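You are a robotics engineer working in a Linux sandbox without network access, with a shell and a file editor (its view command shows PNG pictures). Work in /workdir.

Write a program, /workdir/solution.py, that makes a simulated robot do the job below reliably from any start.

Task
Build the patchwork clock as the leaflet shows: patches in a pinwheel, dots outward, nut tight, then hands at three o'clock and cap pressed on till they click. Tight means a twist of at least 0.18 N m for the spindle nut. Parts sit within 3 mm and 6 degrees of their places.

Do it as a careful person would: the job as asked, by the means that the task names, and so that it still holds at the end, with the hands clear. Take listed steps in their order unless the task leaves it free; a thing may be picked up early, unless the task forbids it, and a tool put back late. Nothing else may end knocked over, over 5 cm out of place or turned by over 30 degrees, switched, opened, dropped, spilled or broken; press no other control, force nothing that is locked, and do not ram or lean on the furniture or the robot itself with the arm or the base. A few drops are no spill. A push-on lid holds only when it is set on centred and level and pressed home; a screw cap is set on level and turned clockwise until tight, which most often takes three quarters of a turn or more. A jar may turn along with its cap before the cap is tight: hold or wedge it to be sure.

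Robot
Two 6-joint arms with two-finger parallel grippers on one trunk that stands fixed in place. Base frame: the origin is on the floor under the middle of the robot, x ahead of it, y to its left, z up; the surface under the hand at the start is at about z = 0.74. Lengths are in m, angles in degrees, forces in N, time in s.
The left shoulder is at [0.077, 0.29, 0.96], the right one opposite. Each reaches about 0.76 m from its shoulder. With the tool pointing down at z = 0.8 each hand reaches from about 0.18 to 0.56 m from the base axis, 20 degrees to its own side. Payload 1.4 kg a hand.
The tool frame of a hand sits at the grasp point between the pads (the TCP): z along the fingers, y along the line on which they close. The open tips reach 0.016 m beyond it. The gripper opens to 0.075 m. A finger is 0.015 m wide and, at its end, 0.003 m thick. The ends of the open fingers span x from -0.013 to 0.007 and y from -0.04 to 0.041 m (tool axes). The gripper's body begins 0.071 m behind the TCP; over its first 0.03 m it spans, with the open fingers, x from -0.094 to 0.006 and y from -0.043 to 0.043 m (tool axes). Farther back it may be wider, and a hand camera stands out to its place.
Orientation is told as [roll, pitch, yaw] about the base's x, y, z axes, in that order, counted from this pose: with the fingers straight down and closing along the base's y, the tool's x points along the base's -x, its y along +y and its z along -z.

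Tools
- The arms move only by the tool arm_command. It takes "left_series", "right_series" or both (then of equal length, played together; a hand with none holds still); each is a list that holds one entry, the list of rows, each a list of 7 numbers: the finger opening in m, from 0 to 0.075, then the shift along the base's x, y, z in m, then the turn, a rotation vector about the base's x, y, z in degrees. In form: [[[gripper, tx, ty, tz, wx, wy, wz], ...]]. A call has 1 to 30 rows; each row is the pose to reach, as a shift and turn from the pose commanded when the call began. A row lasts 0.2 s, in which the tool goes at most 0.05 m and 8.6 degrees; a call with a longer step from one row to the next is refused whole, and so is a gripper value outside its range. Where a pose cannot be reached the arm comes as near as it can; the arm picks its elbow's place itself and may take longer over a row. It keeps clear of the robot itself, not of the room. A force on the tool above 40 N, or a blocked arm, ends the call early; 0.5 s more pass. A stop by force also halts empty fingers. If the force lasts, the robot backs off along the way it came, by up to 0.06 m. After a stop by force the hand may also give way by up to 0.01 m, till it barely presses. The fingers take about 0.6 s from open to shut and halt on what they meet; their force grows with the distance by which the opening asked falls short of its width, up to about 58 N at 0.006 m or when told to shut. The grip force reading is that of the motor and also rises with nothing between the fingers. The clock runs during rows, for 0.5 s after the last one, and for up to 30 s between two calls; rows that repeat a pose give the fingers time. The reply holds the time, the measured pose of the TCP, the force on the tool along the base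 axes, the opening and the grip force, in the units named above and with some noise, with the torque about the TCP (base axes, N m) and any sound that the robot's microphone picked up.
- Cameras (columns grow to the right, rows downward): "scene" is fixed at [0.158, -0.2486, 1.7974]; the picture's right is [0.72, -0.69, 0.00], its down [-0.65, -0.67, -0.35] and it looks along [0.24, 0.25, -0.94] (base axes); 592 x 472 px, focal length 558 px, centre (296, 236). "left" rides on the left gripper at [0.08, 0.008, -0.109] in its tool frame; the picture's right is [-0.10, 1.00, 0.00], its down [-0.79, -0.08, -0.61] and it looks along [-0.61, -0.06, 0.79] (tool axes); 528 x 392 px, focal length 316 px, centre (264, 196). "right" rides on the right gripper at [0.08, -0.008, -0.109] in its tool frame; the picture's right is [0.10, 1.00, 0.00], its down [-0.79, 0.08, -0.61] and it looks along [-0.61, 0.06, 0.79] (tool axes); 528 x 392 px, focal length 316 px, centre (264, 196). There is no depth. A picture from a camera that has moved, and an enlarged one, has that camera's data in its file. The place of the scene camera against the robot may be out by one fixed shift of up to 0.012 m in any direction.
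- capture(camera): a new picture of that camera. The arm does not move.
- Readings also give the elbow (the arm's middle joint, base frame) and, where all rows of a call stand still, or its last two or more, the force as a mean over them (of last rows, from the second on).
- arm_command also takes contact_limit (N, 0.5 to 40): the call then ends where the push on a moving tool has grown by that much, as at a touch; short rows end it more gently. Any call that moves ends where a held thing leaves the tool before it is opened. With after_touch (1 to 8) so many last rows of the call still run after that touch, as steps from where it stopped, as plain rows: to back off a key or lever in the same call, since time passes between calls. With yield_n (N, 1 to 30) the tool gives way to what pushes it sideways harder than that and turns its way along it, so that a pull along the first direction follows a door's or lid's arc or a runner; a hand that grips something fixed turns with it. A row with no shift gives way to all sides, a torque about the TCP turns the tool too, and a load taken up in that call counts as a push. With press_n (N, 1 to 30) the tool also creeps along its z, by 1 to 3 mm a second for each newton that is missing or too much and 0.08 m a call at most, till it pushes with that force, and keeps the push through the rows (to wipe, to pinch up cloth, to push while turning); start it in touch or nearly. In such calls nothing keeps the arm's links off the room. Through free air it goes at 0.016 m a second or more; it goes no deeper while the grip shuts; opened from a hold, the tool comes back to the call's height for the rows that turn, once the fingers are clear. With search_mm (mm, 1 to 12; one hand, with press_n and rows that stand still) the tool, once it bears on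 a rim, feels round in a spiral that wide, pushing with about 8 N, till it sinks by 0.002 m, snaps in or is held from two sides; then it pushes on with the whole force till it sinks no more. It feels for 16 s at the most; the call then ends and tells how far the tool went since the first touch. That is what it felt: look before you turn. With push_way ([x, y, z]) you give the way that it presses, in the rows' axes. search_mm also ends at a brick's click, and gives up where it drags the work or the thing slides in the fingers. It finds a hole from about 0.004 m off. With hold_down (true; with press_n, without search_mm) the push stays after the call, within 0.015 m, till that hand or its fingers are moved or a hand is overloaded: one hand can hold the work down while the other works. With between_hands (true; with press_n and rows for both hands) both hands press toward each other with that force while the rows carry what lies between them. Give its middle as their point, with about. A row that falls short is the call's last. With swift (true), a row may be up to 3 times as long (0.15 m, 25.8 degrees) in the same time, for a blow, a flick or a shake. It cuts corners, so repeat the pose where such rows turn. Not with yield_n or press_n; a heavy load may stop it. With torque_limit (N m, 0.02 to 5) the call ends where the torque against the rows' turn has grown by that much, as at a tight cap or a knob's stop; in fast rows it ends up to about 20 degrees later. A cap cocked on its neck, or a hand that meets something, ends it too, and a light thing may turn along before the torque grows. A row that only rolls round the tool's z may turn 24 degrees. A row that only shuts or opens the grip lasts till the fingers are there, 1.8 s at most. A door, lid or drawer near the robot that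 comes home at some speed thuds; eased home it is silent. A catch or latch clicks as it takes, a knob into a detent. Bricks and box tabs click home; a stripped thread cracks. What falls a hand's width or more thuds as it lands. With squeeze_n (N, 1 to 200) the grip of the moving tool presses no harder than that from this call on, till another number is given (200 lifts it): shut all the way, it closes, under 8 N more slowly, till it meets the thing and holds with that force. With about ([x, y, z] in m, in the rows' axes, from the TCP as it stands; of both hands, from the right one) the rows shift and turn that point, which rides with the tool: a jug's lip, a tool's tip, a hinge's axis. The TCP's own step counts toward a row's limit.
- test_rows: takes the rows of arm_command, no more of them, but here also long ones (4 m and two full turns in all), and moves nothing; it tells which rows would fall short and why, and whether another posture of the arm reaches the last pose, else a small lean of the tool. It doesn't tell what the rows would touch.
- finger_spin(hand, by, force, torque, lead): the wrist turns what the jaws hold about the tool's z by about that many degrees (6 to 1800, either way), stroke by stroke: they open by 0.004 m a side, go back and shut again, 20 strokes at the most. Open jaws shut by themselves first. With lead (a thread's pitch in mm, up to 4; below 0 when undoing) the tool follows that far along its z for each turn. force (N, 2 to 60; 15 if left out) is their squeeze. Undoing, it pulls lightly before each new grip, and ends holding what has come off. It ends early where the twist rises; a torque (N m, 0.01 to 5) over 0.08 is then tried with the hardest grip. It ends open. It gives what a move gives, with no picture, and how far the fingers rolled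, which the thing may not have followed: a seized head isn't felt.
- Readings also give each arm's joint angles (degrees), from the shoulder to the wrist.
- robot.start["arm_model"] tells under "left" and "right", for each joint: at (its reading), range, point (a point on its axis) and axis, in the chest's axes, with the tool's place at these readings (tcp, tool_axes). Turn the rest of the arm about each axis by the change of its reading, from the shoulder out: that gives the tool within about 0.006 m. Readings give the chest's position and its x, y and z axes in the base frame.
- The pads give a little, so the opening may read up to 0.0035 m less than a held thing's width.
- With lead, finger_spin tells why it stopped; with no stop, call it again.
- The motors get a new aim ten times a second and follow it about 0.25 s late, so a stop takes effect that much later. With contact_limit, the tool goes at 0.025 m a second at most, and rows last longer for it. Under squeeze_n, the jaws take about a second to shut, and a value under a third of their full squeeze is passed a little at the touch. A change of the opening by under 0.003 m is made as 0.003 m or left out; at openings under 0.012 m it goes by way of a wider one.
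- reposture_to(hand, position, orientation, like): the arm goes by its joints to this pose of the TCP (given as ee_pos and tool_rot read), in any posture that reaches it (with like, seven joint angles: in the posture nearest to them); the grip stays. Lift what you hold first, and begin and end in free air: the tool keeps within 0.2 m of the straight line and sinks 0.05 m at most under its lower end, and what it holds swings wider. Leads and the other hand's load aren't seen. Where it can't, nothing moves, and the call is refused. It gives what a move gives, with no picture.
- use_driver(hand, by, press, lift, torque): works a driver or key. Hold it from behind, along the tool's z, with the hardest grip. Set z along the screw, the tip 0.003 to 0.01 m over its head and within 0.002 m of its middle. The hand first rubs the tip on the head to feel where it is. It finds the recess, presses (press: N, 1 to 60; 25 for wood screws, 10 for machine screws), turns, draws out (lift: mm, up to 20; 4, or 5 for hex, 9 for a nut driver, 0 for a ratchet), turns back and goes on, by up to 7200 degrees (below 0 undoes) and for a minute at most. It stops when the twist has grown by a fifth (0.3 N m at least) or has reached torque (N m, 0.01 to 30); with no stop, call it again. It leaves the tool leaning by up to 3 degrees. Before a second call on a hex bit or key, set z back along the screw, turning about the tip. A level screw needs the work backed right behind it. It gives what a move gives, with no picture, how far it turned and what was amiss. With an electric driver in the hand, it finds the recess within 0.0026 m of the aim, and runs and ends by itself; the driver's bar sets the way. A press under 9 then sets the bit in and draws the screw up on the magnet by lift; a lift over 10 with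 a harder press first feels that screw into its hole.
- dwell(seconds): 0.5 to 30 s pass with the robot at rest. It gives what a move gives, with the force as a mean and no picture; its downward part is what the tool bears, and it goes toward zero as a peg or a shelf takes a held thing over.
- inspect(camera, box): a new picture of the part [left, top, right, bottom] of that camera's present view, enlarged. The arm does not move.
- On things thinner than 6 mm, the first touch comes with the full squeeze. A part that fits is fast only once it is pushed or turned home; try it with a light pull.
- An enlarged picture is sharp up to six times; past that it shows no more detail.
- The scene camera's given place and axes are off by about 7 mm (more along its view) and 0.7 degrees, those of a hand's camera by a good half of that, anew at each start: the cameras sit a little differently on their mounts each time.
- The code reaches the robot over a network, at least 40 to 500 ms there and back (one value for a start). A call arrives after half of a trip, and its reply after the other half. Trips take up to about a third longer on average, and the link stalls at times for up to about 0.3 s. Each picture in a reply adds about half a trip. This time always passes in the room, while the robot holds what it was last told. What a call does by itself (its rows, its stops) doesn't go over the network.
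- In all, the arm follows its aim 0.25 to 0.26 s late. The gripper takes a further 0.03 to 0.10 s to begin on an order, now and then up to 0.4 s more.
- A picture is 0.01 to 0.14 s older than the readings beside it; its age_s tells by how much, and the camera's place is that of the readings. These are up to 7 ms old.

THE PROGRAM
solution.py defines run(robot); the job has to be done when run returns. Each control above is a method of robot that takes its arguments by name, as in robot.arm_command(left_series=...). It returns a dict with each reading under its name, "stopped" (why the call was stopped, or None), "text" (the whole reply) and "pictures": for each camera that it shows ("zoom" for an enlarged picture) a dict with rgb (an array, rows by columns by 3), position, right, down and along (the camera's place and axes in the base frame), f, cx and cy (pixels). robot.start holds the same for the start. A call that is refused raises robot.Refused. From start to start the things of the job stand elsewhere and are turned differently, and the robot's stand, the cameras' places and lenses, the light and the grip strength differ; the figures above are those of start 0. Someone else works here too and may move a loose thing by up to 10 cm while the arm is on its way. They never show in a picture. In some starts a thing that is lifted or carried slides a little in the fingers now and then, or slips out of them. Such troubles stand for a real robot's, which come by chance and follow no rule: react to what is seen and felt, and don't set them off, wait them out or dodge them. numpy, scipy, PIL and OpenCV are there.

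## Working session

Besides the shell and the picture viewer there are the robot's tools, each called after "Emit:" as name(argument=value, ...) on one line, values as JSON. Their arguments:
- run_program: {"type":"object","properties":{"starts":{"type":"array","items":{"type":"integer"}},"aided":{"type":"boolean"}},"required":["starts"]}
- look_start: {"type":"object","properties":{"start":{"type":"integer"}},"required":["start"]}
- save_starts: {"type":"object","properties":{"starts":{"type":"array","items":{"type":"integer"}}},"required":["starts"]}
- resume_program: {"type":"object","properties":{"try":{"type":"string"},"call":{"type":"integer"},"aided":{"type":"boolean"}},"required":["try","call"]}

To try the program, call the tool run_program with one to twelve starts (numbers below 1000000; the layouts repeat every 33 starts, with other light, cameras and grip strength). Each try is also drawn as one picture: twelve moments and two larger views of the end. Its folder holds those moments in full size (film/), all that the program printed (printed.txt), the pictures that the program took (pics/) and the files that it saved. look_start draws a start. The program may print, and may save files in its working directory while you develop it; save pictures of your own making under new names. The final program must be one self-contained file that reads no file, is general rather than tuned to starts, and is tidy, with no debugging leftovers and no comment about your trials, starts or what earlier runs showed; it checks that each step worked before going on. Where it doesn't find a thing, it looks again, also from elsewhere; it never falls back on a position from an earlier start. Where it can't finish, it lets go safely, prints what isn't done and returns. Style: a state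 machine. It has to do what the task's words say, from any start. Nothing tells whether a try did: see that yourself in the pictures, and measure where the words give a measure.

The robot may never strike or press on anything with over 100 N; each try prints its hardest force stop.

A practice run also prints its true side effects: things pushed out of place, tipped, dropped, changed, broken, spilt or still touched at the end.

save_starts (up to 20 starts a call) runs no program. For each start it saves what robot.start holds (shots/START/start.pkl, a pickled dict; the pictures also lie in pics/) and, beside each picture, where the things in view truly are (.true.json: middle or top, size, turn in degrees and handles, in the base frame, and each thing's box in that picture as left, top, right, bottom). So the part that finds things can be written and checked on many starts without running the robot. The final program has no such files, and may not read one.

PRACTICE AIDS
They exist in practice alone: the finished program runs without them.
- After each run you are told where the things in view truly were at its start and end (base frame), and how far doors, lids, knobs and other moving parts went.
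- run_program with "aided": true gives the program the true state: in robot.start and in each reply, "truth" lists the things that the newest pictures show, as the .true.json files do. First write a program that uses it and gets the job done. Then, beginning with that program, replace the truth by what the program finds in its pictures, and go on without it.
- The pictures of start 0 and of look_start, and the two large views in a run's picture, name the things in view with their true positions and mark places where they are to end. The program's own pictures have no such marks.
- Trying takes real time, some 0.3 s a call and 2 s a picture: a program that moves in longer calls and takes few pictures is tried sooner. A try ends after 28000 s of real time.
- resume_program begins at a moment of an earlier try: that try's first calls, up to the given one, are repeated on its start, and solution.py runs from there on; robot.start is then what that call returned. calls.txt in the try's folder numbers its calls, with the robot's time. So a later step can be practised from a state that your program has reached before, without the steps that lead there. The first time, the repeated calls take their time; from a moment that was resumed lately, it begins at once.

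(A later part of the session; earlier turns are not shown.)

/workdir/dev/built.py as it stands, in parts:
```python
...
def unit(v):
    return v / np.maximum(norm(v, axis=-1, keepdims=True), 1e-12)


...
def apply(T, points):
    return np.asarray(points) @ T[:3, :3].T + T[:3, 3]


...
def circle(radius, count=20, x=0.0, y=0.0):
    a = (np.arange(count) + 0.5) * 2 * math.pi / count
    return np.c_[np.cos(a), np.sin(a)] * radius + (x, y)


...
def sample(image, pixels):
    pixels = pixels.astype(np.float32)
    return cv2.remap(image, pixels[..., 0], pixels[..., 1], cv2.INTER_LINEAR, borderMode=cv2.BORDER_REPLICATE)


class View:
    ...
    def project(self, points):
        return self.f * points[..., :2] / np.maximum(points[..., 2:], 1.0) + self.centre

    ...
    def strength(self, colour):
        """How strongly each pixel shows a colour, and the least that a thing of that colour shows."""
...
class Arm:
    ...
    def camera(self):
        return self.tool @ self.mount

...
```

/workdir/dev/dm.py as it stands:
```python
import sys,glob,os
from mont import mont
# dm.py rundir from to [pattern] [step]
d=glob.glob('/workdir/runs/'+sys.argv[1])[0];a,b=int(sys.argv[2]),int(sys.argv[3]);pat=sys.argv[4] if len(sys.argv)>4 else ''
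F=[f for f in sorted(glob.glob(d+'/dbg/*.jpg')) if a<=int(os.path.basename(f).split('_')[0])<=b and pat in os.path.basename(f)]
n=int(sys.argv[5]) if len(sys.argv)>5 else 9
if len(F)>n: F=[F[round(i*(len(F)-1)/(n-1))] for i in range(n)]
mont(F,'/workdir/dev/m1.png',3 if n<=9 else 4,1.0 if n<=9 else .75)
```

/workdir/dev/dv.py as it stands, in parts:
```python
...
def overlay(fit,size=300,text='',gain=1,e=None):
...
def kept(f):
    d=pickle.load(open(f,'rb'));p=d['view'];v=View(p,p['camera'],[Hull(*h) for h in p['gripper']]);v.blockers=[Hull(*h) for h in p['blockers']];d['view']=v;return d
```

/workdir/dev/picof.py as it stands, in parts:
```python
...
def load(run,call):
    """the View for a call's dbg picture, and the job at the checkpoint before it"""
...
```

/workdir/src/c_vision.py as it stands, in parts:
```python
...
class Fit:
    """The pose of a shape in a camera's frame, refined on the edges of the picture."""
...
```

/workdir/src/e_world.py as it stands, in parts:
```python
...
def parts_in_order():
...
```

```bash
cd /workdir; cat src/trace_dev.py dev/devsol.py; for s in 36 69 56 89; do echo == $s; grep -E "identify (hour|minute)|map|WORLD" runs/030_start$s/trace.txt | cut -c1-170 | head -40; done; tail -22 runs/030_start36/trace.txt | cut -c1-200
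```

```text
import numpy as np, cv2, os, time, pickle
np.set_printoptions(precision=2,suppress=True,linewidth=250)
TR={'f':None,'calls':0,'t':0,'n':0,'truth':{},'skip':()}
KEYS=set(['stopped','text','time_s','chest position','chest axes','pictures','arm_model','truth']+[a+b for a in('left_','right_') for b in('ee_pos','tool_rot','ft_force','ft_torque','grip_width','finger_force','joint angles','elbow')])
def note(*a):
    if TR['f'] is None: TR['f']=open('trace.txt','w',buffering=1)
    print(f"[{TR['calls']}]",*[f'{x:.2f}' if isinstance(x,float) else x for x in a],file=TR['f'])
def heard(arm,reply):
    TR['t']=reply.get('time_s')
    for k in reply:
        if k not in KEYS: KEYS.add(k);note('   KEY',k,str(reply[k])[:100])
    for l in reply['text'].split('\n'):
        if l and not l.startswith(('left_','right_','time_s','chest','left joints allow','right joints allow')): note('   TEXT',l[:400])
def show(tag,*fits,view=None):
    if not TR.get('pics'): return
    v=view or fits[0].view;im=v.rgb.copy()
    for k,f in enumerate(fits):
        e=f.edges
        for u,q,d in zip(e.pixels,e.quality,e.offset):
            im[int(round(u[1])),int(round(u[0]))]=c=(0,255,255) if q>.15 and abs(d)<1.5*f.noise else (255,0,255)
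            if v.f>400: cv2.circle(im,tuple(int(x) for x in np.rint(u*8)),5,c,-1,cv2.LINE_AA,3)
    t=f"{TR['calls']} {tag} "+' '.join(f'{f.score:.2f}' for f in fits)
    cv2.putText(im,t,(3,385),0,.5,(0,0,0),3);cv2.putText(im,t,(3,385),0,.5,(255,255,255))
    os.makedirs('dbg',exist_ok=True);TR['n']+=1
    cv2.imwrite(f"dbg/{TR['calls']:04d}_{TR['n']%100:02d}_{tag.replace(' ','-')}.jpg",im[...,::-1],[cv2.IMWRITE_JPEG_QUALITY,90,cv2.IMWRITE_JPEG_SAMPLING_FACTOR,cv2.IMWRITE_JPEG_SAMPLING_FACTOR_444])
def keep(tag,**kw):
    if not TR.get('pics'): return
    os.makedirs('keep',exist_ok=True)
    for k,v in kw.items():
        if hasattr(v,'rgb'): kw[k]=dict(rgb=v.rgb,f=v.f,cx=v.centre[0]+.5,cy=v.centre[1]+.5,camera=v.camera,gripper=[(h.corners,h.planes,h.black) for h in v.gripper],blockers=[(h.corners,h.planes,h.black) for h in v.blockers])
    pickle.dump(kw,open(f"keep/{TR['calls']:04d}_{tag.replace(' ','-')}.pkl",'wb'))
class Counted:
    def __init__(s,robot): s._r=robot;s.start=robot.start;s.Refused=robot.Refused
    def __getattr__(s,k):
        f=getattr(s._r,k)
        def g(**kw):
            TR['calls']+=1;r=f(**kw)
            for t in r.get('truth') or []: TR['truth'][t['name']]=t;TR.setdefault('all',{})[(t['name'],*np.round(t['centre'],2))]=t
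            return r
        return g
class _P(pickle.Pickler):
    def persistent_id(s,o): return 'robot' if isinstance(o,Counted) else None
def checkpoint(job,state):
    note('STATE',state.__name__,'t',TR['t'],'cpu',time.process_time())
    t=TR['truth']
    if job.bench.parts[0].attempts and all(k in t for k in('clock board','centre square')):
        y=float((t['centre square']['yaw']-t['clock board']['yaw']+45)%90-45)
        if y!=TR.get('sq'): TR['sq']=y;note('  TRUE square',y,'clock',t['clock board']['yaw'],job.part and job.part.name,'before',state.__name__)
    os.makedirs('ck',exist_ok=True)
    for a in job.arms: a.first_picture['rgb']=None
    with open(f"ck/{TR['calls']:04d}_{state.__name__}.pkl",'wb') as f: _P(f).dump(job)
    for a in job.arms: a.first_picture['rgb']=np.zeros((392,528,3),np.uint8)
    if TR.get('hook'): TR['hook'](job,state)
def restore(path,robot):
    class U(pickle.Unpickler):
        def persistent_load(s,i): return robot
    job=U(open(path,'rb')).load();n,st=os.path.basename(path)[:-4].split('_',1);TR['calls']=int(n)
    import e_world
    for a in job.arms: a.first_picture['rgb']=np.zeros((392,528,3),np.uint8)
    for p,q in zip(job.bench.parts,e_world.parts_in_order()):
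        for k,v in vars(q).items():
            if k in('shape','seats','tips','ledges','body','hub') or not hasattr(p,k): setattr(p,k,v)
    fresh=e_world.Bench()
    for k,v in vars(fresh).items():
        if k.endswith('shape') or not hasattr(job.bench,k): setattr(job.bench,k,v)
    if robot is not None:
        import g_job
        st0=robot.start;robot.start=pickle.load(open('/workdir/shots/0/start.pkl','rb'));j=g_job.Job(robot);robot.start=st0
        for o,n in [(job,j)]+list(zip(job.arms,j.arms)):
            for k,v in vars(n).items():
                if not hasattr(o,k): setattr(o,k,v)
    return job,getattr(job,st,None)
def dump_world(job):
    from a_geometry import yaw_of,tilt_of,apply
    for p in job.bench.parts:
        note('   ',p.name,*((apply(p.T,p.shape.middle),yaw_of(p.T),tilt_of(p.T)) if p.T is not None else ('missing',)))
def tell_choice(job,tag,c,T):
    if c.arm is None: return note(tag,'none')
    note(tag,c.arm.name,float(c.cost),'open',float(c.opening),c.T[:3,3],*(('q',c.arm.joints_for(T@c.T),'pitch',float(np.degrees(np.arctan2(-c.T[2,0],-c.T[2,2])))) if T is not None else ()))
def moved(kind,arm,q0,what,par,free):
    with open('moves.pkl','ab') as f: pickle.dump((TR['calls'],kind,arm.name,q0,what,arm.q,par,free,arm.force,arm.torque),f)
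import os
os.environ['OPENBLAS_NUM_THREADS']='1'
import sys,traceback
sys.path.insert(0,'/workdir/src')
from g_job import *
def main(robot,resume=None,hook=None,after=None,pics=True,skip=()):
    TR["skip"]=skip
    robot=Counted(robot);TR['pics']=pics;TR['hook']=hook
    try:
        if resume: job,state=restore(resume,robot)
        else: job=Job(robot);state=job.begin
        if after: after(job,state)
        else: job.run(state)
    except StopIteration: pass
    except Exception:
        note(traceback.format_exc());print(traceback.format_exc()[-600:])
    note('END',TR['t'])
    try: verdict(robot.capture(camera='scene').get('truth'))
    except Exception: note(traceback.format_exc())
def verdict(truth):
    if not truth: return
    c=[t for t in truth if t['name']=='clock board'][0];R=rz(c['yaw']+90);o=np.array(c['centre'])*1000-R@(12,0,0);o[2]=0
    out=[];bad=[];k=0;n=0
    for t in truth:
        p=R.T@(np.array(t['centre'])*1000-o);y=t['yaw']-c['yaw'];nm=t['name']
        if nm=='clock patch': w=rz(-90*k)@(40.5,40.5,776);y=wrap(y+90*k);k+=1
        elif nm=='hour strip': a=90*round(math.atan2(p[1],p[0])/DEG/90);w=rz(a)@(40.5,0,771);y=wrap(y-a)
        elif nm=='centre square': w=(0,0,779);y=wrap(y,90)
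        elif nm=='spindle nut': w=(0,0,792.5);y=0
        elif nm=='hour hand': w=(0,-18.5,803.5);y=wrap(y)
        elif nm=='minute hand': w=(30,0,813.5);y=wrap(y)
        elif nm=='spindle cap': w=(0,0,825);y=0
        else: continue
        n+=1;d=norm(p-w);tl=min(t['tilt'],180-t['tilt']);s=f"{nm.split()[-1]} {d:.1f}/{y:.0f}/{tl}";out.append(s)
        if d>2.8 or abs(y)>5.5 or tl>5.5: bad.append(s)
    note('VERDICT','OK' if n==13 and not bad else f'BAD seen {n} {bad}');note('  truth',' '.join(out))
def is_start(robot,*ns):
    def key(s): return np.r_[s['left_ee_pos'],s['right_ee_pos'],s['pictures']['scene']['position']]
    return any(np.abs(key(robot.start)-key(pickle.load(open(f'/workdir/shots/{n}/start.pkl','rb')))).max()<6e-4 for n in ns)
== 36
[79] identify minute hand False 0.39 0.16 0.81 0.00 [466.75 158.58 799.05] 165.56
[80] identify minute hand False 0.39 0.00 0.43 0.00 [486.72  67.88 753.93] 33.25
[80] identify hour hand False 0.32 0.22 1.00 0.32 [532.26  80.53 784.54] 92.08
[81] identify minute hand False 0.47 0.36 0.65 0.00 [687.77 343.42 750.25] 21.52
[81] identify hour hand False 0.47 0.17 0.55 0.00 [696.75 368.29 745.39] 30.62
[82] identify minute hand False 0.51 0.48 0.31 0.00 [664.69 528.87 740.32] 20.16
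[82] identify hour hand False 0.65 0.44 0.42 0.00 [646.65 505.85 763.22] 29.03
[83] identify minute hand False 0.74 0.17 1.00 0.37 [512.08  15.62 804.75] 43.53
[83] identify hour hand False 0.78 0.55 1.00 0.75 [512.76  31.   806.8 ] 44.90
[84] identify hour hand False 0.76 0.56 1.00 0.00 [519.83  89.97 809.47] 45.54
[84] identify minute hand False 0.44 0.00 0.44 0.00 [542.86  42.   755.2 ] 35.23
[85] identify hour hand False 0.46 0.45 1.00 0.46 [518.93 134.48 772.17] 114.96
[85] identify minute hand False 0.47 0.39 1.00 0.47 [517.16 130.86 764.86] 116.48
[86] identify hour hand False 0.53 0.53 0.23 0.00 [416.25  78.7  739.92] 109.68
[86] identify minute hand False 0.65 0.29 0.98 0.49 [405.64 145.96 773.59] 71.64
[96] identify hour hand False 0.42 0.61 1.00 0.00 [386.62 138.77 776.88] 55.29
[96] identify minute hand False 0.45 0.34 1.00 0.00 [380.02 156.13 799.99] 96.66
[97] identify hour hand False 0.51 0.36 0.90 0.51 [472.63  15.91 803.12] 38.16
[97] identify minute hand False 0.44 0.19 1.00 0.00 [374.35  72.8  789.24] 22.03
[98] identify hour hand False 0.50 0.55 0.34 0.00 [472.21   1.81 758.89] 75.54
[98] identify minute hand False 0.79 0.79 0.08 0.00 [409.73 -19.58 734.88] 96.65
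[99] identify hour hand False 0.37 0.13 0.88 0.33 [425.92  89.37 802.5 ] 37.59
[99] identify minute hand False 0.44 0.27 1.00 0.44 [401.72 135.96 764.12] 14.12
[100] identify hour hand False 0.37 0.37 0.29 0.00 [447.01  55.92 760.01] 15.58
[100] identify minute hand False 0.41 0.25 0.91 0.41 [406.6  124.14 755.09] 34.80
[101] identify hour hand False 0.53 0.40 0.88 0.53 [480.58   7.2  795.9 ] 37.89
[101] identify minute hand False 0.54 0.20 0.96 0.40 [421.49   3.72 783.79] 36.66
[102] identify hour hand False 0.68 0.37 0.25 0.00 [520.58 -25.69 768.59] 41.13
[102] identify minute hand False 0.52 0.52 0.06 0.00 [511.85 -41.45 757.6 ] 86.28
[103] identify hour hand False 0.47 0.67 1.00 0.00 [371.46  77.06 784.29] 54.79
[103] identify minute hand False 0.41 0.26 1.00 0.00 [398.04 126.48 767.58] 33.78
[107] identify hour hand False 0.34 0.19 1.00 0.34 [655.3  463.57 767.87] 48.46
[107] identify minute hand False 0.34 0.25 1.00 0.34 [674.58 439.88 752.  ] 47.70
[108] identify hour hand False 0.35 0.29 1.00 0.35 [641.31 504.39 777.27] 160.66
[108] identify minute hand False 0.41 0.24 1.00 0.00 [635.39 461.66 789.09] 40.96
[109] identify hour hand False 0.37 0.30 1.00 0.37 [656.06 518.7  761.12] 174.84
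[109] identify minute hand False 0.38 0.18 1.00 0.38 [641.64 466.15 783.24] 42.80
[110] identify hour hand False 0.48 0.00 0.41 0.00 [484.03  71.56 792.97] 37.27
[110] identify minute hand False 0.82 0.00 0.74 0.20 [523.5   51.43 807.99] 51.83
[111] identify minute hand False 0.41 0.41 0.24 0.00 [580.86  57.26 754.2 ] 51.66
== 69
[79] identify minute hand False 0.71 0.51 1.00 0.71 [525.62  82.14 802.4 ] 42.72
[79] identify hour hand False 0.77 0.58 1.00 0.77 [523.96  85.58 804.8 ] 44.33
[80] identify hour hand False 0.79 0.63 1.00 0.79 [525.54  82.77 802.8 ] 45.50
[80] identify minute hand False 0.81 0.57 0.15 0.00 [538.72 -34.44 771.29] 128.29
[81] identify hour hand False 0.32 0.07 1.00 0.00 [456.64 114.91 812.37] 46.73
[81] identify minute hand False 0.50 0.25 0.92 0.00 [399.37 162.19 799.13] 77.96
[82] identify minute hand False 0.67 0.37 0.81 0.00 [404.08  38.46 730.38] 68.70
[83] identify hour hand False 0.47 0.40 0.98 0.47 [480.74 143.2  772.41] 60.26
[83] identify minute hand False 0.49 0.41 1.00 0.49 [514.48 137.98 772.27] 59.89
[84] identify hour hand False 0.33 0.02 0.47 0.00 [497.14  45.   767.94] 12.54
[84] identify minute hand False 0.42 0.08 0.80 0.28 [456.46 135.1  749.67] 61.03
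[85] identify hour hand False 0.78 0.59 1.00 0.78 [522.63  88.29 806.62] 45.20
[85] identify minute hand False 0.69 0.40 0.47 0.00 [509.94   7.92 807.8 ] 113.36
[86] identify hour hand False 0.47 0.47 0.03 0.00 [542.71 -26.15 758.62] 37.65
[86] identify minute hand False 0.57 0.00 0.10 0.00 [563.94  34.28 741.66] 28.63
[87] identify hour hand False 0.75 0.60 1.00 0.75 [522.24  88.5  807.03] 44.61
[87] identify minute hand False 0.66 0.38 0.19 0.00 [525.17  78.44 802.37] 42.45
[88] identify hour hand False 0.76 0.58 1.00 0.76 [528.17  82.57 799.92] 44.83
[88] identify minute hand False 0.35 0.04 0.67 0.00 [543.23 115.78 735.81] 82.93
[89] identify hour hand False 0.44 0.31 1.00 0.44 [667.36 345.97 763.77] 25.12
[89] identify minute hand False 0.35 0.39 1.00 0.35 [664.18 358.64 765.63] 30.34
[99] identify hour hand False 0.56 0.26 0.79 0.00 [446.48  48.37 830.15] 38.88
[99] identify minute hand False 0.63 0.37 0.90 0.00 [369.88  67.37 837.79] 40.58
[101] identify hour hand False 0.31 0.21 1.00 0.31 [432.12  12.3  784.17] 83.53
[101] identify minute hand False 0.53 0.31 1.00 0.00 [364.31 176.56 843.52] 53.26
[102] identify hour hand False 0.39 0.22 0.64 0.00 [469.52  -4.14 773.74] 85.19
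[102] identify minute hand False 0.36 0.28 0.92 0.36 [408.15 135.23 755.63] 101.23
[103] identify hour hand False 0.60 0.40 1.00 0.60 [447.43  19.06 802.11] 41.09
[103] identify minute hand False 0.47 0.40 1.00 0.00 [352.33  87.46 827.42] 56.66
[104] identify hour hand False 0.41 0.25 0.42 0.00 [473.54  -9.82 768.86] 84.42
[104] identify minute hand False 0.65 0.00 0.48 0.00 [437.96 -22.01 760.45] 35.50
[105] identify hour hand False 0.60 0.47 0.99 0.60 [451.77  18.25 801.91] 41.02
[105] identify minute hand False 0.69 0.38 0.62 0.00 [500.03  -5.14 785.99] 31.73
[107] identify minute hand False 0.43 0.21 1.00 0.41 [388.74  76.42 769.6 ] 23.42
[108] identify minute hand False 0.47 0.67 1.00 0.47 [393.89 143.9  768.1 ] 56.31
[109] identify hour hand False 0.62 0.43 1.00 0.00 [396.49  47.63 822.85] 42.83
[109] identify minute hand False 0.48 0.38 1.00 0.48 [383.39  16.4  769.7 ] 124.59
[110] identify hour hand False 0.67 0.00 0.08 0.00 [433.34 -27.51 744.98] 38.84
[110] identify minute hand False 0.63 0.34 0.81 0.00 [405.07  31.59 808.19] 36.51
[114] identify hour hand False 0.75 0.48 1.00 0.00 [521.09  92.69 820.48] 52.97
== 56
[83] identify minute hand False 0.61 0.26 0.61 0.00 [372.27 -12.28 783.77] 29.83
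[83] identify hour hand False 0.55 0.40 0.74 0.55 [383.5   -1.7  794.83] 35.68
[84] identify hour hand False 0.47 0.47 0.21 0.00 [433.25 -73.68 764.1 ] 26.17
[84] identify minute hand False 0.67 0.00 0.47 0.00 [457.04 -51.11 760.95] 21.91
[85] identify hour hand False 0.55 0.66 1.00 0.00 [497.66 296.37 794.94] 50.31
[85] identify minute hand False 0.51 0.66 0.73 0.00 [497.71 296.19 794.96] 50.15
[86] identify hour hand False 0.65 0.45 0.88 0.00 [425.13  87.55 810.22] 46.09
[86] identify minute hand False 0.68 0.38 0.92 0.00 [425.07  87.68 810.22] 44.94
[87] identify hour hand False 0.67 0.45 0.89 0.00 [425.81  85.18 809.19] 46.19
[87] identify minute hand False 0.62 0.18 0.91 0.38 [448.01  65.   782.17] 43.55
[88] identify hour hand False 0.39 0.20 1.00 0.39 [378.36 340.61 762.07] 51.67
[88] identify minute hand False 0.39 0.08 0.97 0.28 [376.46 353.18 765.96] 45.60
[89] identify hour hand False 0.43 0.23 1.00 0.00 [368.82 211.21 777.1 ] 75.85
[89] identify minute hand False 0.43 0.12 1.00 0.00 [363.77 265.73 789.42] 76.84
[90] identify hour hand False 0.55 0.43 0.68 0.00 [368.4   25.3  816.89] 35.34
[90] identify minute hand False 0.54 0.23 0.78 0.00 [377.43  41.42 856.38] 125.03
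[91] identify hour hand False 0.56 0.42 0.71 0.56 [388.49 -15.94 783.01] 49.23
[99] identify hour hand False 0.95 0.91 1.00 0.95 [ 389.64 -109.59  746.22] 0.79
[99] identify minute hand False 0.52 0.24 0.70 0.00 [ 351.1  -130.8   755.53] 31.33
[100] identify minute hand False 0.35 0.22 1.00 0.35 [524.17 300.93 763.62] 26.03
[101] identify minute hand False 0.46 0.36 0.90 0.46 [303.54  64.39 755.02] 7.07
[102] identify minute hand False 0.48 0.35 1.00 0.00 [275.77  46.45 792.71] 18.57
[103] identify minute hand False 0.35 0.34 0.55 0.00 [310.74  46.07 739.34] 11.57
[104] identify minute hand False 0.64 0.28 0.69 0.00 [372.72 202.71 757.1 ] 25.72
[105] identify minute hand False 0.45 0.36 1.00 0.00 [291.03  97.09 781.07] 34.04
[106] identify minute hand False 0.39 0.37 0.54 0.00 [313.19  13.64 730.23] 115.94
[112] identify minute hand False 0.36 0.25 1.00 0.00 [493.46 318.44 798.29] 49.12
[113] identify minute hand False 0.75 0.00 0.62 0.00 [428.24  35.13 817.45] 52.43
[114] identify minute hand False 0.74 0.11 0.51 0.00 [439.69  14.8  793.8 ] 67.83
[115] identify minute hand False 0.43 0.06 0.95 0.00 [384.95 284.35 770.88] 94.09
[116] identify minute hand False 0.50 0.19 0.98 0.00 [383.58 207.3  771.32] 93.76
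[117] identify minute hand False 0.51 0.46 0.97 0.00 [440.38 127.78 782.39] 120.18
[118] identify minute hand False 0.30 0.05 1.00 0.00 [474.08 123.35 786.32] 35.03
[119] identify minute hand False 0.56 0.21 0.73 0.00 [328.37 149.09 789.74] 56.41
[131] identify minute hand False 0.62 0.16 0.57 0.00 [417.91  26.28 816.48] 52.53
[132] identify minute hand False 0.76 0.00 0.12 0.00 [452.69  79.83 772.69] 23.09
[133] identify minute hand False 0.66 0.26 0.88 0.00 [367.35  -6.91 847.22] 40.44
[134] identify minute hand False 0.64 0.32 0.81 0.00 [377.15  33.67 815.54] 44.29
[135] identify minute hand False 0.85 0.79 1.00 0.85 [ 339.95 -270.5   741.83] 90.55
== 89
[86] identify minute hand False 0.83 0.58 0.83 0.78 [430.72 101.44 806.95] 46.20
[86] identify hour hand False 0.78 0.60 0.79 0.00 [429.35 102.06 808.49] 46.26
[87] identify minute hand False 0.84 0.36 0.33 0.00 [495.6  -24.22 783.21] 23.06
[87] identify hour hand False 0.46 0.03 0.45 0.00 [444.57 -13.75 775.8 ] 42.69
[88] identify minute hand False 0.47 0.38 0.95 0.00 [391.57 134.62 777.68] 56.59
[91] identify minute hand False 0.56 0.25 0.63 0.00 [361.2   12.89 804.34] 53.88
[91] identify hour hand False 0.56 0.52 0.73 0.00 [369.7   24.31 815.62] 48.54
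[92] identify minute hand False 0.42 0.17 0.60 0.00 [427.32 -20.81 774.96] 106.48
[93] identify minute hand False 0.67 0.25 0.60 0.00 [372.53 -17.64 778.3 ] 32.35
[93] identify hour hand False 0.60 0.40 0.67 0.00 [369.6   16.22 808.18] 46.30
[94] identify minute hand False 0.77 0.00 0.43 0.00 [462.9  -63.49 749.87] 22.62
[94] identify hour hand False 0.44 0.53 0.49 0.00 [433.9  -77.3  759.56] 29.90
[95] identify minute hand False 0.43 0.48 0.56 0.00 [299.8   40.31 762.71] 92.37
[95] identify hour hand False 0.31 0.05 1.00 0.25 [362.89 102.79 809.83] 44.63
[96] identify minute hand False 0.50 0.00 0.28 0.00 [305.26  -7.96 725.04] 41.58
[96] identify hour hand False 0.42 0.07 0.27 0.00 [353.27  39.96 758.76] 95.07
[106] identify minute hand False 0.56 0.67 0.66 0.00 [379.13 -90.16 759.51] 2.58
[106] identify hour hand False 0.94 0.91 0.95 0.94 [ 390.76 -110.85  744.92] 0.96
[107] identify minute hand False 0.42 0.31 1.00 0.00 [290.28  86.48 782.9 ] 22.47
[108] identify minute hand False 0.30 0.36 0.60 0.00 [315.02  42.77 735.42] 25.32
[109] identify minute hand False 0.76 0.00 0.33 0.00 [356.92 -33.55 754.96] 38.83
[110] identify minute hand False 0.48 0.21 0.64 0.00 [383.95 -88.53 735.13] 90.82
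[111] identify minute hand False 0.31 0.24 0.51 0.00 [380.27 327.92 738.21] 38.53
[112] identify minute hand False 0.40 0.35 1.00 0.00 [278.02  41.72 789.23] 84.23
[114] identify minute hand False 0.46 0.31 1.00 0.00 [276.41  40.18 790.98] 21.52
[122] identify minute hand False 0.48 0.35 1.00 0.00 [709.21 320.98 756.7 ] 28.95
[123] identify minute hand False 0.41 0.09 1.00 0.00 [380.34 349.29 787.69] 85.76
[124] identify minute hand False 0.45 0.20 0.82 0.00 [419.83 161.55 831.26] 153.71
[125] identify minute hand False 0.61 0.12 1.00 0.32 [451.09  19.81 777.26] 58.90
[126] identify minute hand False 0.39 0.16 0.85 0.00 [397.28 144.72 795.31] 9.17
[128] identify minute hand False 0.52 0.28 0.92 0.00 [601.31 159.31 776.39] 33.35
[145] identify minute hand False 0.77 0.31 0.90 0.00 [318.18  30.09 824.45] 34.72
[146] identify minute hand False 0.51 0.24 0.31 0.00 [356.43 146.51 766.47] 11.14
[147] identify minute hand False 0.80 0.78 1.00 0.80 [ 339.01 -270.55  744.11] 90.19
[148] identify minute hand False 0.81 0.40 0.91 0.00 [373.7   -7.65 846.85] 38.68
[149] identify minute hand False 0.67 0.17 0.87 0.37 [398.29  59.1  794.4 ] 44.08
[150] identify minute hand False 0.90 0.18 0.70 0.00 [300.85   1.52 847.49] 35.74
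[151] identify minute hand False 0.87 0.47 0.85 0.00 [358.6   1.9 841.4] 36.30
[152] identify minute hand False 0.52 0.21 0.85 0.00 [ 291.53 -113.07  846.58] 79.89
[153] identify minute hand False 0.60 0.25 0.67 0.00 [ 353.75 -104.4   823.61] 19.74
[151] identify minute hand False 0.54 0.07 0.69 0.00 [422.89 147.52 749.13] 136.24
[155] identify minute hand False 0.44 0.13 1.00 0.00 [451.73 -78.38 806.32] 90.00
[156] identify minute hand False 0.46 0.25 0.93 0.00 [413.2  -57.73 786.3 ] 4.89
[157] identify minute hand False 0.54 0.51 1.00 0.54 [ 574.91 -243.65  761.06] 57.97
[158] identify strip 4 False 0.90 0.90 0.94 0.90 [ 568.41 -261.83  748.01] 0.97
[158]     centre square [ 471.91 -135.97  755.  ] 49.35 0.00
[158]     strip 1 [558.16 -94.91 753.05] 138.51 0.00
[158]     strip 2 [ 541.68 -156.99  753.05] -0.22 0.00
[158]     strip 3 [ 542.94 -212.69  753.05] -0.22 0.00
[158]     strip 4 [ 568.41 -261.83  753.05] -6.63 0.00
[158]     red patch [405.75 217.45 758.  ] 89.76 0.00
[158]     teal patch [406.15 318.11 758.  ] -0.12 0.00
[158]     yellow patch [552.48 212.91 758.  ] -22.73 0.00
[158]     blue patch [487.84 342.73 758.  ] -15.94 0.00
[158]     nut [ 452.6  -184.15  750.5 ] 168.65 0.00
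[158]     hour hand [ 407.78 -112.44  754.13] 43.83 18.23
[158]     minute hand [ 578.09 -213.67  757.17] 91.98 57.97
[158]     cap [ 452.26 -254.76  751.03] -120.83 0.00
[158] STATE choose t 166.00 cpu 46.50
[158] END 166.00
[159] VERDICT BAD seen 11 ['patch 134.6/-14/0', 'patch 342.2/83/0', 'strip 126.3/-123/0', 'strip 171.4/99/0', 'strip 224.0/99/0', 'strip 278.5/92/0', 'square 182.3/-31/0', 'nut 232.1/0/0', 'hand 161.9
[159]   truth patch 134.6/-14/0 patch 342.2/83/0 strip 126.3/-123/0 strip 171.4/99/0 strip 224.0/99/0 strip 278.5/92/0 square 182.3/-31/0 nut 232.1/0/0 hand 161.9/144/18 hand 329.8/-168/90 cap 306.4/0
```

```bash
cd /workdir; ls runs/*/alltruth.pkl | wc -l; cat dev/mont.py | head -30; python3 -c "
import pickle
t=pickle.load(open('runs/030_start36/alltruth.pkl','rb'))
for x in t:
    if 'hand' in x['name'] or 'clock b' in x['name']: print(x)
t=pickle.load(open('runs/030_start89/alltruth.pkl','rb'))
for x in t:
    if 'hand' in x['name'] or 'clock b' in x['name']: print(x)
"; for s in 36 69 56 89 46 62 63 61 52 54 55 60; do echo $s; grep -E "^\[[0-9]+\]     (hour|minute)" runs/030_start$s/trace.txt; done
```

```text
12
import sys
from PIL import Image
def mont(files,out,cols,scale=1.0):
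    ims=[Image.open(f).convert('RGB') for f in files]
    ims=[i.resize((int(i.width*scale),int(i.height*scale)),Image.LANCZOS) for i in ims]
    w=max(i.width for i in ims);h=max(i.height for i in ims)
    rows=(len(ims)+cols-1)//cols
    M=Image.new('RGB',(w*cols,h*rows))
    for k,i in enumerate(ims): M.paste(i,((k%cols)*w,(k//cols)*h))
    M.save(out)
if __name__=='__main__':
    mont(sys.argv[4:],sys.argv[1],int(sys.argv[2]),float(sys.argv[3]))
{'name': 'clock board', 'centre': [0.504, 0.044, 0.782], 'size': [0.164, 0.188, 0.085], 'yaw': -99.0, 'tilt': 0, 'foot_top_z': [0.74, 0.825]}
{'name': 'hour hand', 'centre': [0.416, -0.108, 0.754], 'size': [0.055, 0.018, 0.009], 'yaw': 45.0, 'tilt': 18, 'foot_top_z': [0.743, 0.764]}
{'name': 'minute hand', 'centre': [0.355, -0.235, 0.745], 'size': [0.016, 0.076, 0.009], 'yaw': 93.0, 'tilt': 90, 'foot_top_z': [0.734, 0.757]}
{'name': 'clock board', 'centre': [0.389, 0.048, 0.782], 'size': [0.164, 0.188, 0.085], 'yaw': -95.0, 'tilt': 0, 'foot_top_z': [0.74, 0.825]}
{'name': 'hour hand', 'centre': [0.385, -0.114, 0.757], 'size': [0.055, 0.018, 0.009], 'yaw': -90.0, 'tilt': 0, 'foot_top_z': [0.753, 0.762]}
{'name': 'minute hand', 'centre': [0.355, -0.226, 0.745], 'size': [0.016, 0.076, 0.009], 'yaw': -106.0, 'tilt': 90, 'foot_top_z': [0.734, 0.757]}
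36
[158]     hour hand [ 407.78 -112.44  754.13] 43.83 18.23
[158]     minute hand [ 578.09 -213.67  757.17] 91.98 57.97
69
[170]     hour hand [ 407.51 -113.53  754.17] 44.09 18.24
[170]     minute hand missing
56
[143]     hour hand [ 388.75 -128.07  757.5 ] -92.78 0.00
[143]     minute hand [ 353.33 -243.4   745.61] 67.74 90.55
89
[179]     hour hand [ 389.83 -129.33  757.5 ] -92.89 0.00
[179]     minute hand [416.38  83.2  826.45] -144.91 46.20
46
[142]     hour hand [ 371.47 -104.48  750.27] -124.12 38.97
[142]     minute hand [ 418.7  -224.01  758.26] -165.12 12.05
62
[164]     hour hand [ 378.25 -102.81  757.46] 21.25 31.19
[164]     minute hand [ 305.97 -204.99  744.5 ] -65.94 0.00
63
[162]     hour hand [410.74 -96.06 754.4 ] -77.60 41.02
[162]     minute hand [ 363.19 -175.46  747.96] 61.94 5.39
61
[177]     hour hand [ 410.72 -108.27  749.69] -80.67 26.27
[177]     minute hand [479.22  47.14 799.1 ] 27.12 56.58
52
[190]     hour hand [ 435.53 -185.17  750.5 ] -39.51 0.00
[190]     minute hand [ 364.82 -275.79  755.43] 4.89 12.57
54
[146]     hour hand [347.77 -98.85 744.5 ] 78.93 0.00
[146]     minute hand [ 345.5  -221.29  751.39] 7.24 166.57
55
[141]     hour hand [ 395.24 -109.01  757.5 ] -88.53 0.00
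[141]     minute hand [ 347.49 -198.86  744.5 ] 128.26 0.00
60
[160]     hour hand [ 430.56 -124.9   757.5 ] -90.86 0.00
[160]     minute hand [464.24  37.59 821.93] 179.82 34.69
```

```bash
cd /workdir; ls runs/*/keep/*identify*hand* | cut -d/ -f2 | cut -d_ -f1 | sort | uniq -c; ls shots | tr '\n' ' '; ls shots/3 shots/3/pics; cat > dev/hd1.py <<'E'
from dv import *
from e_world import parts_in_order
P=parts_in_order();out=[]
for d in sorted(glob.glob('../runs/030_*')):
    tr=pickle.load(open(d+'/alltruth.pkl','rb'))
    for f in sorted(glob.glob(d+'/keep/*identify*hand*')):
        k=kept(f);p=P[k['index']];v=k['view'];T=v.camera@k['T'];c=apply(T,p.shape.middle)
        dist=min([norm((c-np.array(t['centre'])*1000)) for t in tr if t['name']==p.name] or [999])
        danyhand=min([norm((c-np.array(t['centre'])*1000)) for t in tr if 'hand' in t['name']] or [999])
        out.append((f,k['index'],k['belief'],dist,danyhand))
pickle.dump(out,open('hd1.pkl','wb'))
print(len(out))
for o in out:
    if o[3]<28: print(o[0][8:],'%.2f %.0f'%(o[2],o[3]))
print(sum(o[2]>.5 and o[4]>28 for o in out))
E
cd dev; python3 hd1.py
```

```text
     47 029
    711 030
0 1 10 11 12 13 14 15 16 17 18 19 2 20 21 22 23 24 25 26 27 28 29 3 30 31 32 4 5 6 7 8 9 shots/3:
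left.png
pics
right.png
scene.png
start.pkl

shots/3/pics:
000_left.json
000_left.png
000_left.true.json
000_right.json
000_right.png
000_right.true.json
000_scene.json
000_scene.png
000_scene.true.json
711
030_start36/keep/0132_identify-hour-hand-False.pkl 0.85 10
030_start36/keep/0146_identify-minute-hand-False.pkl 0.00 18
030_start46/keep/0132_identify-hour-hand-False.pkl 0.86 15
030_start46/keep/0133_identify-minute-hand-False.pkl 0.93 19
030_start52/keep/0175_identify-hour-hand-False.pkl 0.88 4
030_start52/keep/0187_identify-minute-hand-False.pkl 0.88 2
030_start54/keep/0133_identify-hour-hand-False.pkl 0.88 7
030_start54/keep/0139_identify-minute-hand-False.pkl 0.82 7
030_start55/keep/0127_identify-hour-hand-False.pkl 0.88 12
030_start55/keep/0132_identify-minute-hand-False.pkl 0.89 12
030_start56/keep/0099_identify-hour-hand-False.pkl 0.95 16
030_start56/keep/0135_identify-minute-hand-False.pkl 0.85 18
030_start60/keep/0128_identify-hour-hand-False.pkl 0.89 12
030_start60/keep/0142_identify-minute-hand-False.pkl 0.74 11
030_start61/keep/0150_identify-hour-hand-False.pkl 0.79 14
030_start61/keep/0155_identify-minute-hand-False.pkl 0.00 15
030_start62/keep/0135_identify-minute-hand-False.pkl 0.92 10
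030_start62/keep/0138_identify-hour-hand-False.pkl 0.83 9
030_start62/keep/0146_identify-hour-hand-False.pkl 0.80 9
030_start62/keep/0154_identify-hour-hand-False.pkl 0.81 9
030_start62/keep/0162_identify-hour-hand-False.pkl 0.87 9
030_start63/keep/0139_identify-hour-hand-False.pkl 0.82 11
030_start63/keep/0157_identify-minute-hand-False.pkl 0.84 11
030_start69/keep/0142_identify-hour-hand-False.pkl 0.82 10
030_start89/keep/0106_identify-hour-hand-False.pkl 0.94 18
030_start89/keep/0147_identify-minute-hand-False.pkl 0.80 18
030_start89/keep/0158_identify-minute-hand-False.pkl 0.49 19
56
```

```bash
cd /workdir/dev; cat > hd2.py <<'E'
from dv import *
from e_world import parts_in_order
P=parts_in_order();out=pickle.load(open('hd1.pkl','rb'))
def sheet(sel,name,cols=7,size=220):
    ims=[]
    for f,i,b,d,da in sel:
        k=kept(f);fit=Fit(k['view'],P[i].shape,k['T'],0.5)
        ims.append(overlay(fit,size,'%s/%s b%.2f'%(f.split('/')[2][9:],f.split('/')[-1][1:4],b)))
    while len(ims)%cols: ims.append(ims[0]*0)
    cv2.imwrite(name,np.vstack([np.hstack(ims[i:i+cols]) for i in range(0,len(ims),cols)])[...,::-1])
sheet([o for o in out if o[3]<28],'m1.png')
sheet(sorted([o for o in out if o[4]>28 and o[2]>.5],key=lambda o:-o[2])[:56:2],'m2.png')
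E
python3 hd2.py
```

```text
(no output)
```

View /workdir/dev/m1.png

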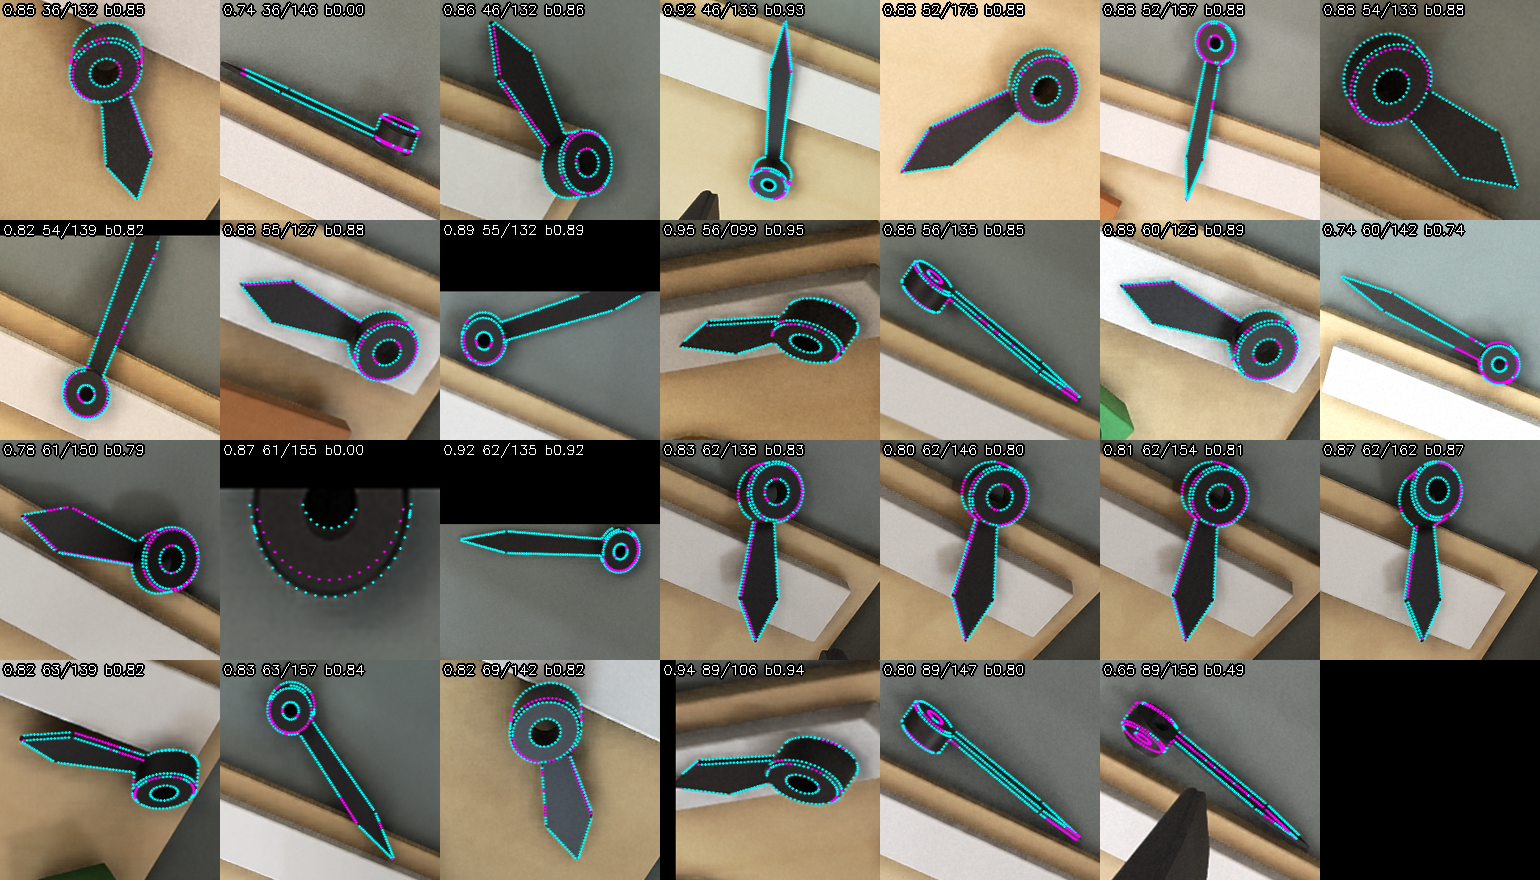

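View /workdir/dev/m2.png

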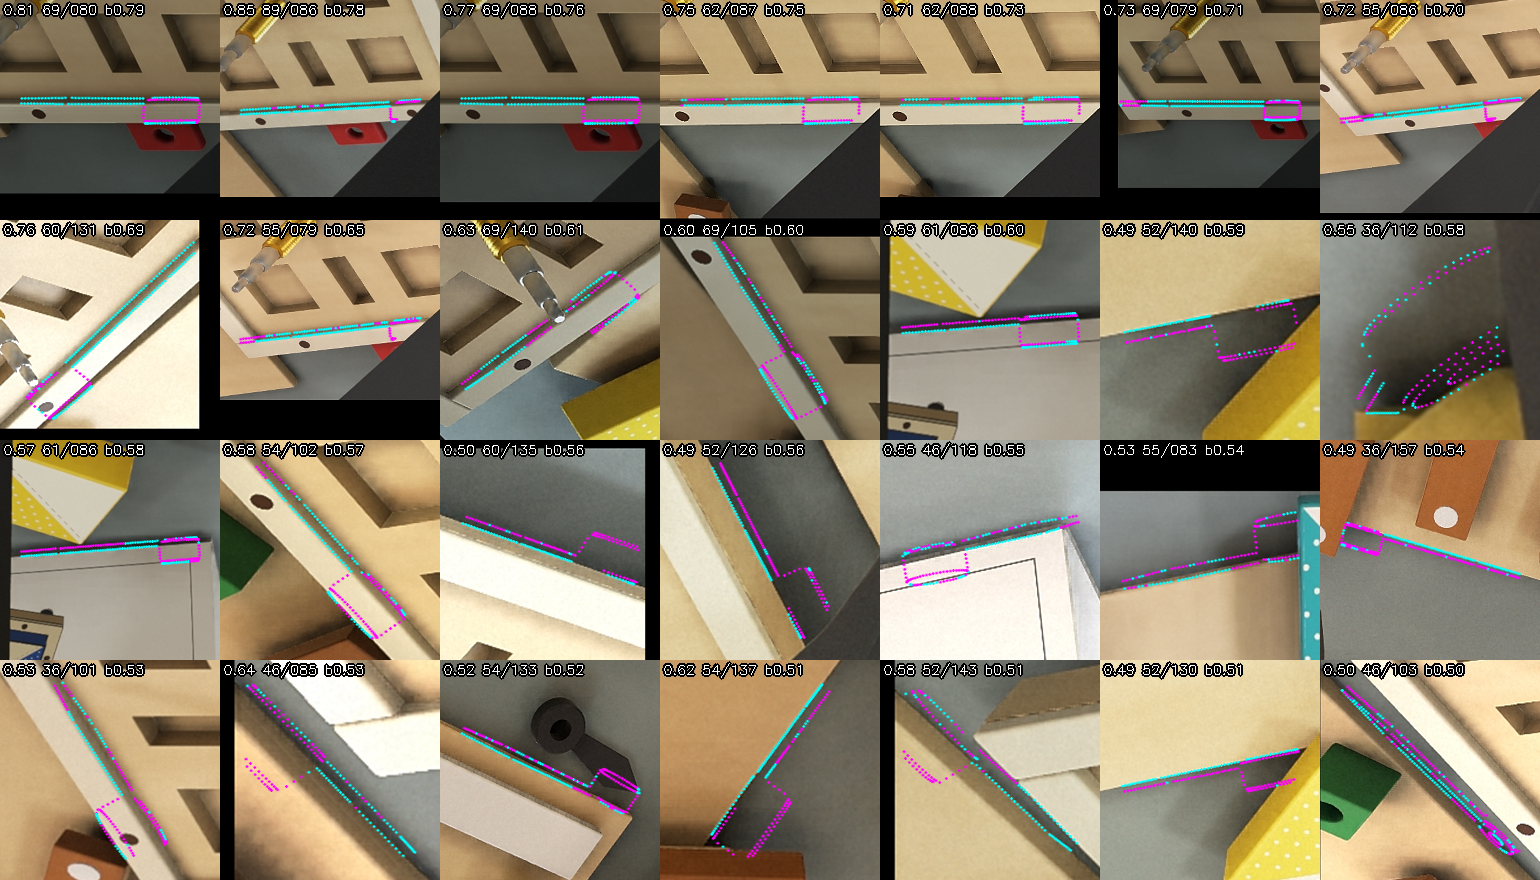

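```bash
cd /workdir/dev; cat > hd3.py <<'E'
from dv import *
from e_world import parts_in_order
P=parts_in_order();out=pickle.load(open('hd1.pkl','rb'))
def standout(view,shape,T):
    px=view.project(apply(T,shape.pieces[-1].corners));c=px.mean(0)
    ways=circle(1,16);reach=((px-c)@ways.T).max(0)
    hull=cv2.convexHull(px.astype(np.float32))[:,0]
    # radial extent
    n=np.roll(hull,-1,0)-hull;n=unit(n[:,::-1]*(1,-1));d=((hull-c)*n).sum(1);n*=np.sign(d)[:,None];d=np.abs(d)
    r=1/((ways@n.T)/d).max(1)
    s,least=view.strength(shape.edge_colour)
    inner=sample(s,c+np.array([.3,.55,.8])[:,None,None]*(ways*r[:,None]))
    outer=sample(s,c+np.array([1.25,1.45])[:,None,None]*(ways*r[:,None])).min(0)
    dd=np.median(inner)-outer
    return np.percentile(dd,[15,30,50]),np.median(inner)
rows=[]
for f,i,b,d,da in out:
    if d<28 or (b>.45 and da>28):
        k=kept(f);st,m=standout(k['view'],P[i].shape,k['T']);rows.append((d<28,b,*st,m,f))
for r in sorted(rows,key=lambda r:(r[0],r[3])):
    if r[0] or r[3]>0.03: print(r[0],np.array(r[1:6]),r[6][12:38])
print(len(rows))
E
python3 hd3.py; python3 dm.py 030_start36 120 158 scan 6; cp m1.png m2.png; python3 dm.py 030_start69 120 170 scan 6
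```

```text
False [ 0.54 -0.08  0.04  0.09  0.46] start61/keep/0112_identify
False [ 0.47 -0.09  0.07  0.29  1.25] start52/keep/0133_identify
False [ 0.46 -0.03  0.09  0.1   0.92] start89/keep/0163_identify
False [0.51 0.05 0.09 0.67 1.06] start52/keep/0157_identify
False [ 0.53 -0.05  0.12  0.15  0.73] start46/keep/0085_identify
False [ 0.52 -0.18  0.14  0.4   1.4 ] start54/keep/0133_identify
False [0.56 0.03 0.15 0.18 1.06] start60/keep/0135_identify
False [ 0.47 -0.02  0.15  0.65  0.9 ] start54/keep/0090_identify
False [ 0.58 -0.05  0.16  0.44  1.22] start36/keep/0112_identify
False [0.56 0.06 0.17 0.25 0.4 ] start61/keep/0151_identify
False [0.5  0.03 0.18 0.31 1.51] start63/keep/0087_identify
False [0.48 0.15 0.19 0.39 1.96] start69/keep/0109_identify
False [0.54 0.16 0.19 0.44 0.86] start36/keep/0157_identify
False [0.47 0.12 0.22 0.57 0.97] start61/keep/0126_identify
False [0.56 0.12 0.23 0.3  1.4 ] start52/keep/0126_identify
False [0.48 0.18 0.24 0.36 1.03] start54/keep/0106_identify
False [0.46 0.07 0.27 0.3  1.51] start36/keep/0085_identify
False [0.47 0.09 0.28 0.32 1.53] start36/keep/0085_identify
False [0.46 0.06 0.28 0.31 1.48] start63/keep/0085_identify
False [0.48 0.13 0.29 0.77 1.  ] start54/keep/0089_identify
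False [0.47 0.2  0.29 0.93 0.96] start46/keep/0120_identify
False [0.52 0.26 0.3  0.85 1.25] start52/keep/0126_identify
False [0.46 0.22 0.31 0.38 0.86] start89/keep/0176_identify
False [0.45 0.17 0.33 0.36 1.24] start54/keep/0104_identify
False [0.51 0.2  0.39 1.   1.29] start54/keep/0137_identify
False [0.53 0.43 0.48 0.75 1.17] start46/keep/0106_identify
False [0.54 0.45 0.49 0.66 1.25] start55/keep/0083_identify
False [0.46 0.12 0.54 0.63 2.04] start56/keep/0101_identify
False [0.48 0.52 0.58 1.21 2.18] start63/keep/0121_identify
False [0.47 0.4  0.61 1.06 1.25] start52/keep/0128_identify
False [0.49 0.01 0.62 0.72 1.64] start62/keep/0113_identify
False [0.46 0.22 0.67 0.82 1.76] start63/keep/0082_identify
False [0.47 0.34 0.71 1.24 1.45] start52/keep/0144_identify
False [0.47 0.57 0.72 0.82 2.26] start69/keep/0108_identify
False [0.7  0.6  0.78 1.09 1.63] start46/keep/0106_identify
False [0.59 0.64 0.8  1.06 1.98] start63/keep/0089_identify
False [0.59 0.31 0.84 1.   1.25] start52/keep/0140_identify
False [0.48 0.35 0.92 1.02 1.25] start52/keep/0140_identify
False [0.51 0.36 0.97 1.02 1.15] start52/keep/0130_identify
True [0.   0.25 0.35 0.45 1.6 ] start36/keep/0146_identify
True [0.88 0.24 0.39 0.45 1.12] start52/keep/0187_identify
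True [0.83 0.36 0.42 0.59 1.72] start62/keep/0138_identify
True [0.74 0.14 0.43 0.56 1.18] start60/keep/0142_identify
True [0.89 0.19 0.43 0.5  1.45] start55/keep/0132_identify
True [0.87 0.37 0.45 0.7  1.65] start62/keep/0162_identify
True [0.92 0.33 0.47 0.75 1.76] start62/keep/0135_identify
True [0.8  0.35 0.51 0.68 1.76] start62/keep/0146_identify
True [0.88 0.39 0.52 0.69 1.69] start54/keep/0133_identify
True [0.81 0.46 0.53 0.67 1.79] start62/keep/0154_identify
True [0.82 0.4  0.54 0.61 1.17] start69/keep/0142_identify
True [0.   0.01 0.57 0.66 1.67] start61/keep/0155_identify
True [0.84 0.48 0.57 0.63 1.68] start63/keep/0157_identify
True [0.8  0.66 0.67 0.69 1.7 ] start89/keep/0147_identify
True [0.85 0.7  0.76 0.78 1.72] start56/keep/0135_identify
True [0.49 0.75 0.88 0.92 1.91] start89/keep/0158_identify
True [0.89 0.78 0.91 0.98 1.21] start60/keep/0128_identify
True [0.79 0.66 0.92 1.1  2.07] start61/keep/0150_identify
True [0.93 0.76 0.94 0.98 1.22] start46/keep/0133_identify
True [0.88 0.89 0.98 1.03 1.4 ] start55/keep/0127_identify
True [0.86 0.84 1.01 1.06 1.92] start46/keep/0132_identify
True [0.85 0.84 1.01 1.08 1.51] start36/keep/0132_identify
True [0.88 1.06 1.09 1.11 1.25] start52/keep/0175_identify
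True [0.82 0.85 1.12 1.4  1.98] start63/keep/0139_identify
True [0.82 0.7  1.16 1.23 1.42] start54/keep/0139_identify
True [0.94 1.08 1.38 1.49 1.9 ] start89/keep/0106_identify
True [0.95 1.28 1.42 1.5  2.03] start56/keep/0099_identify
120
```

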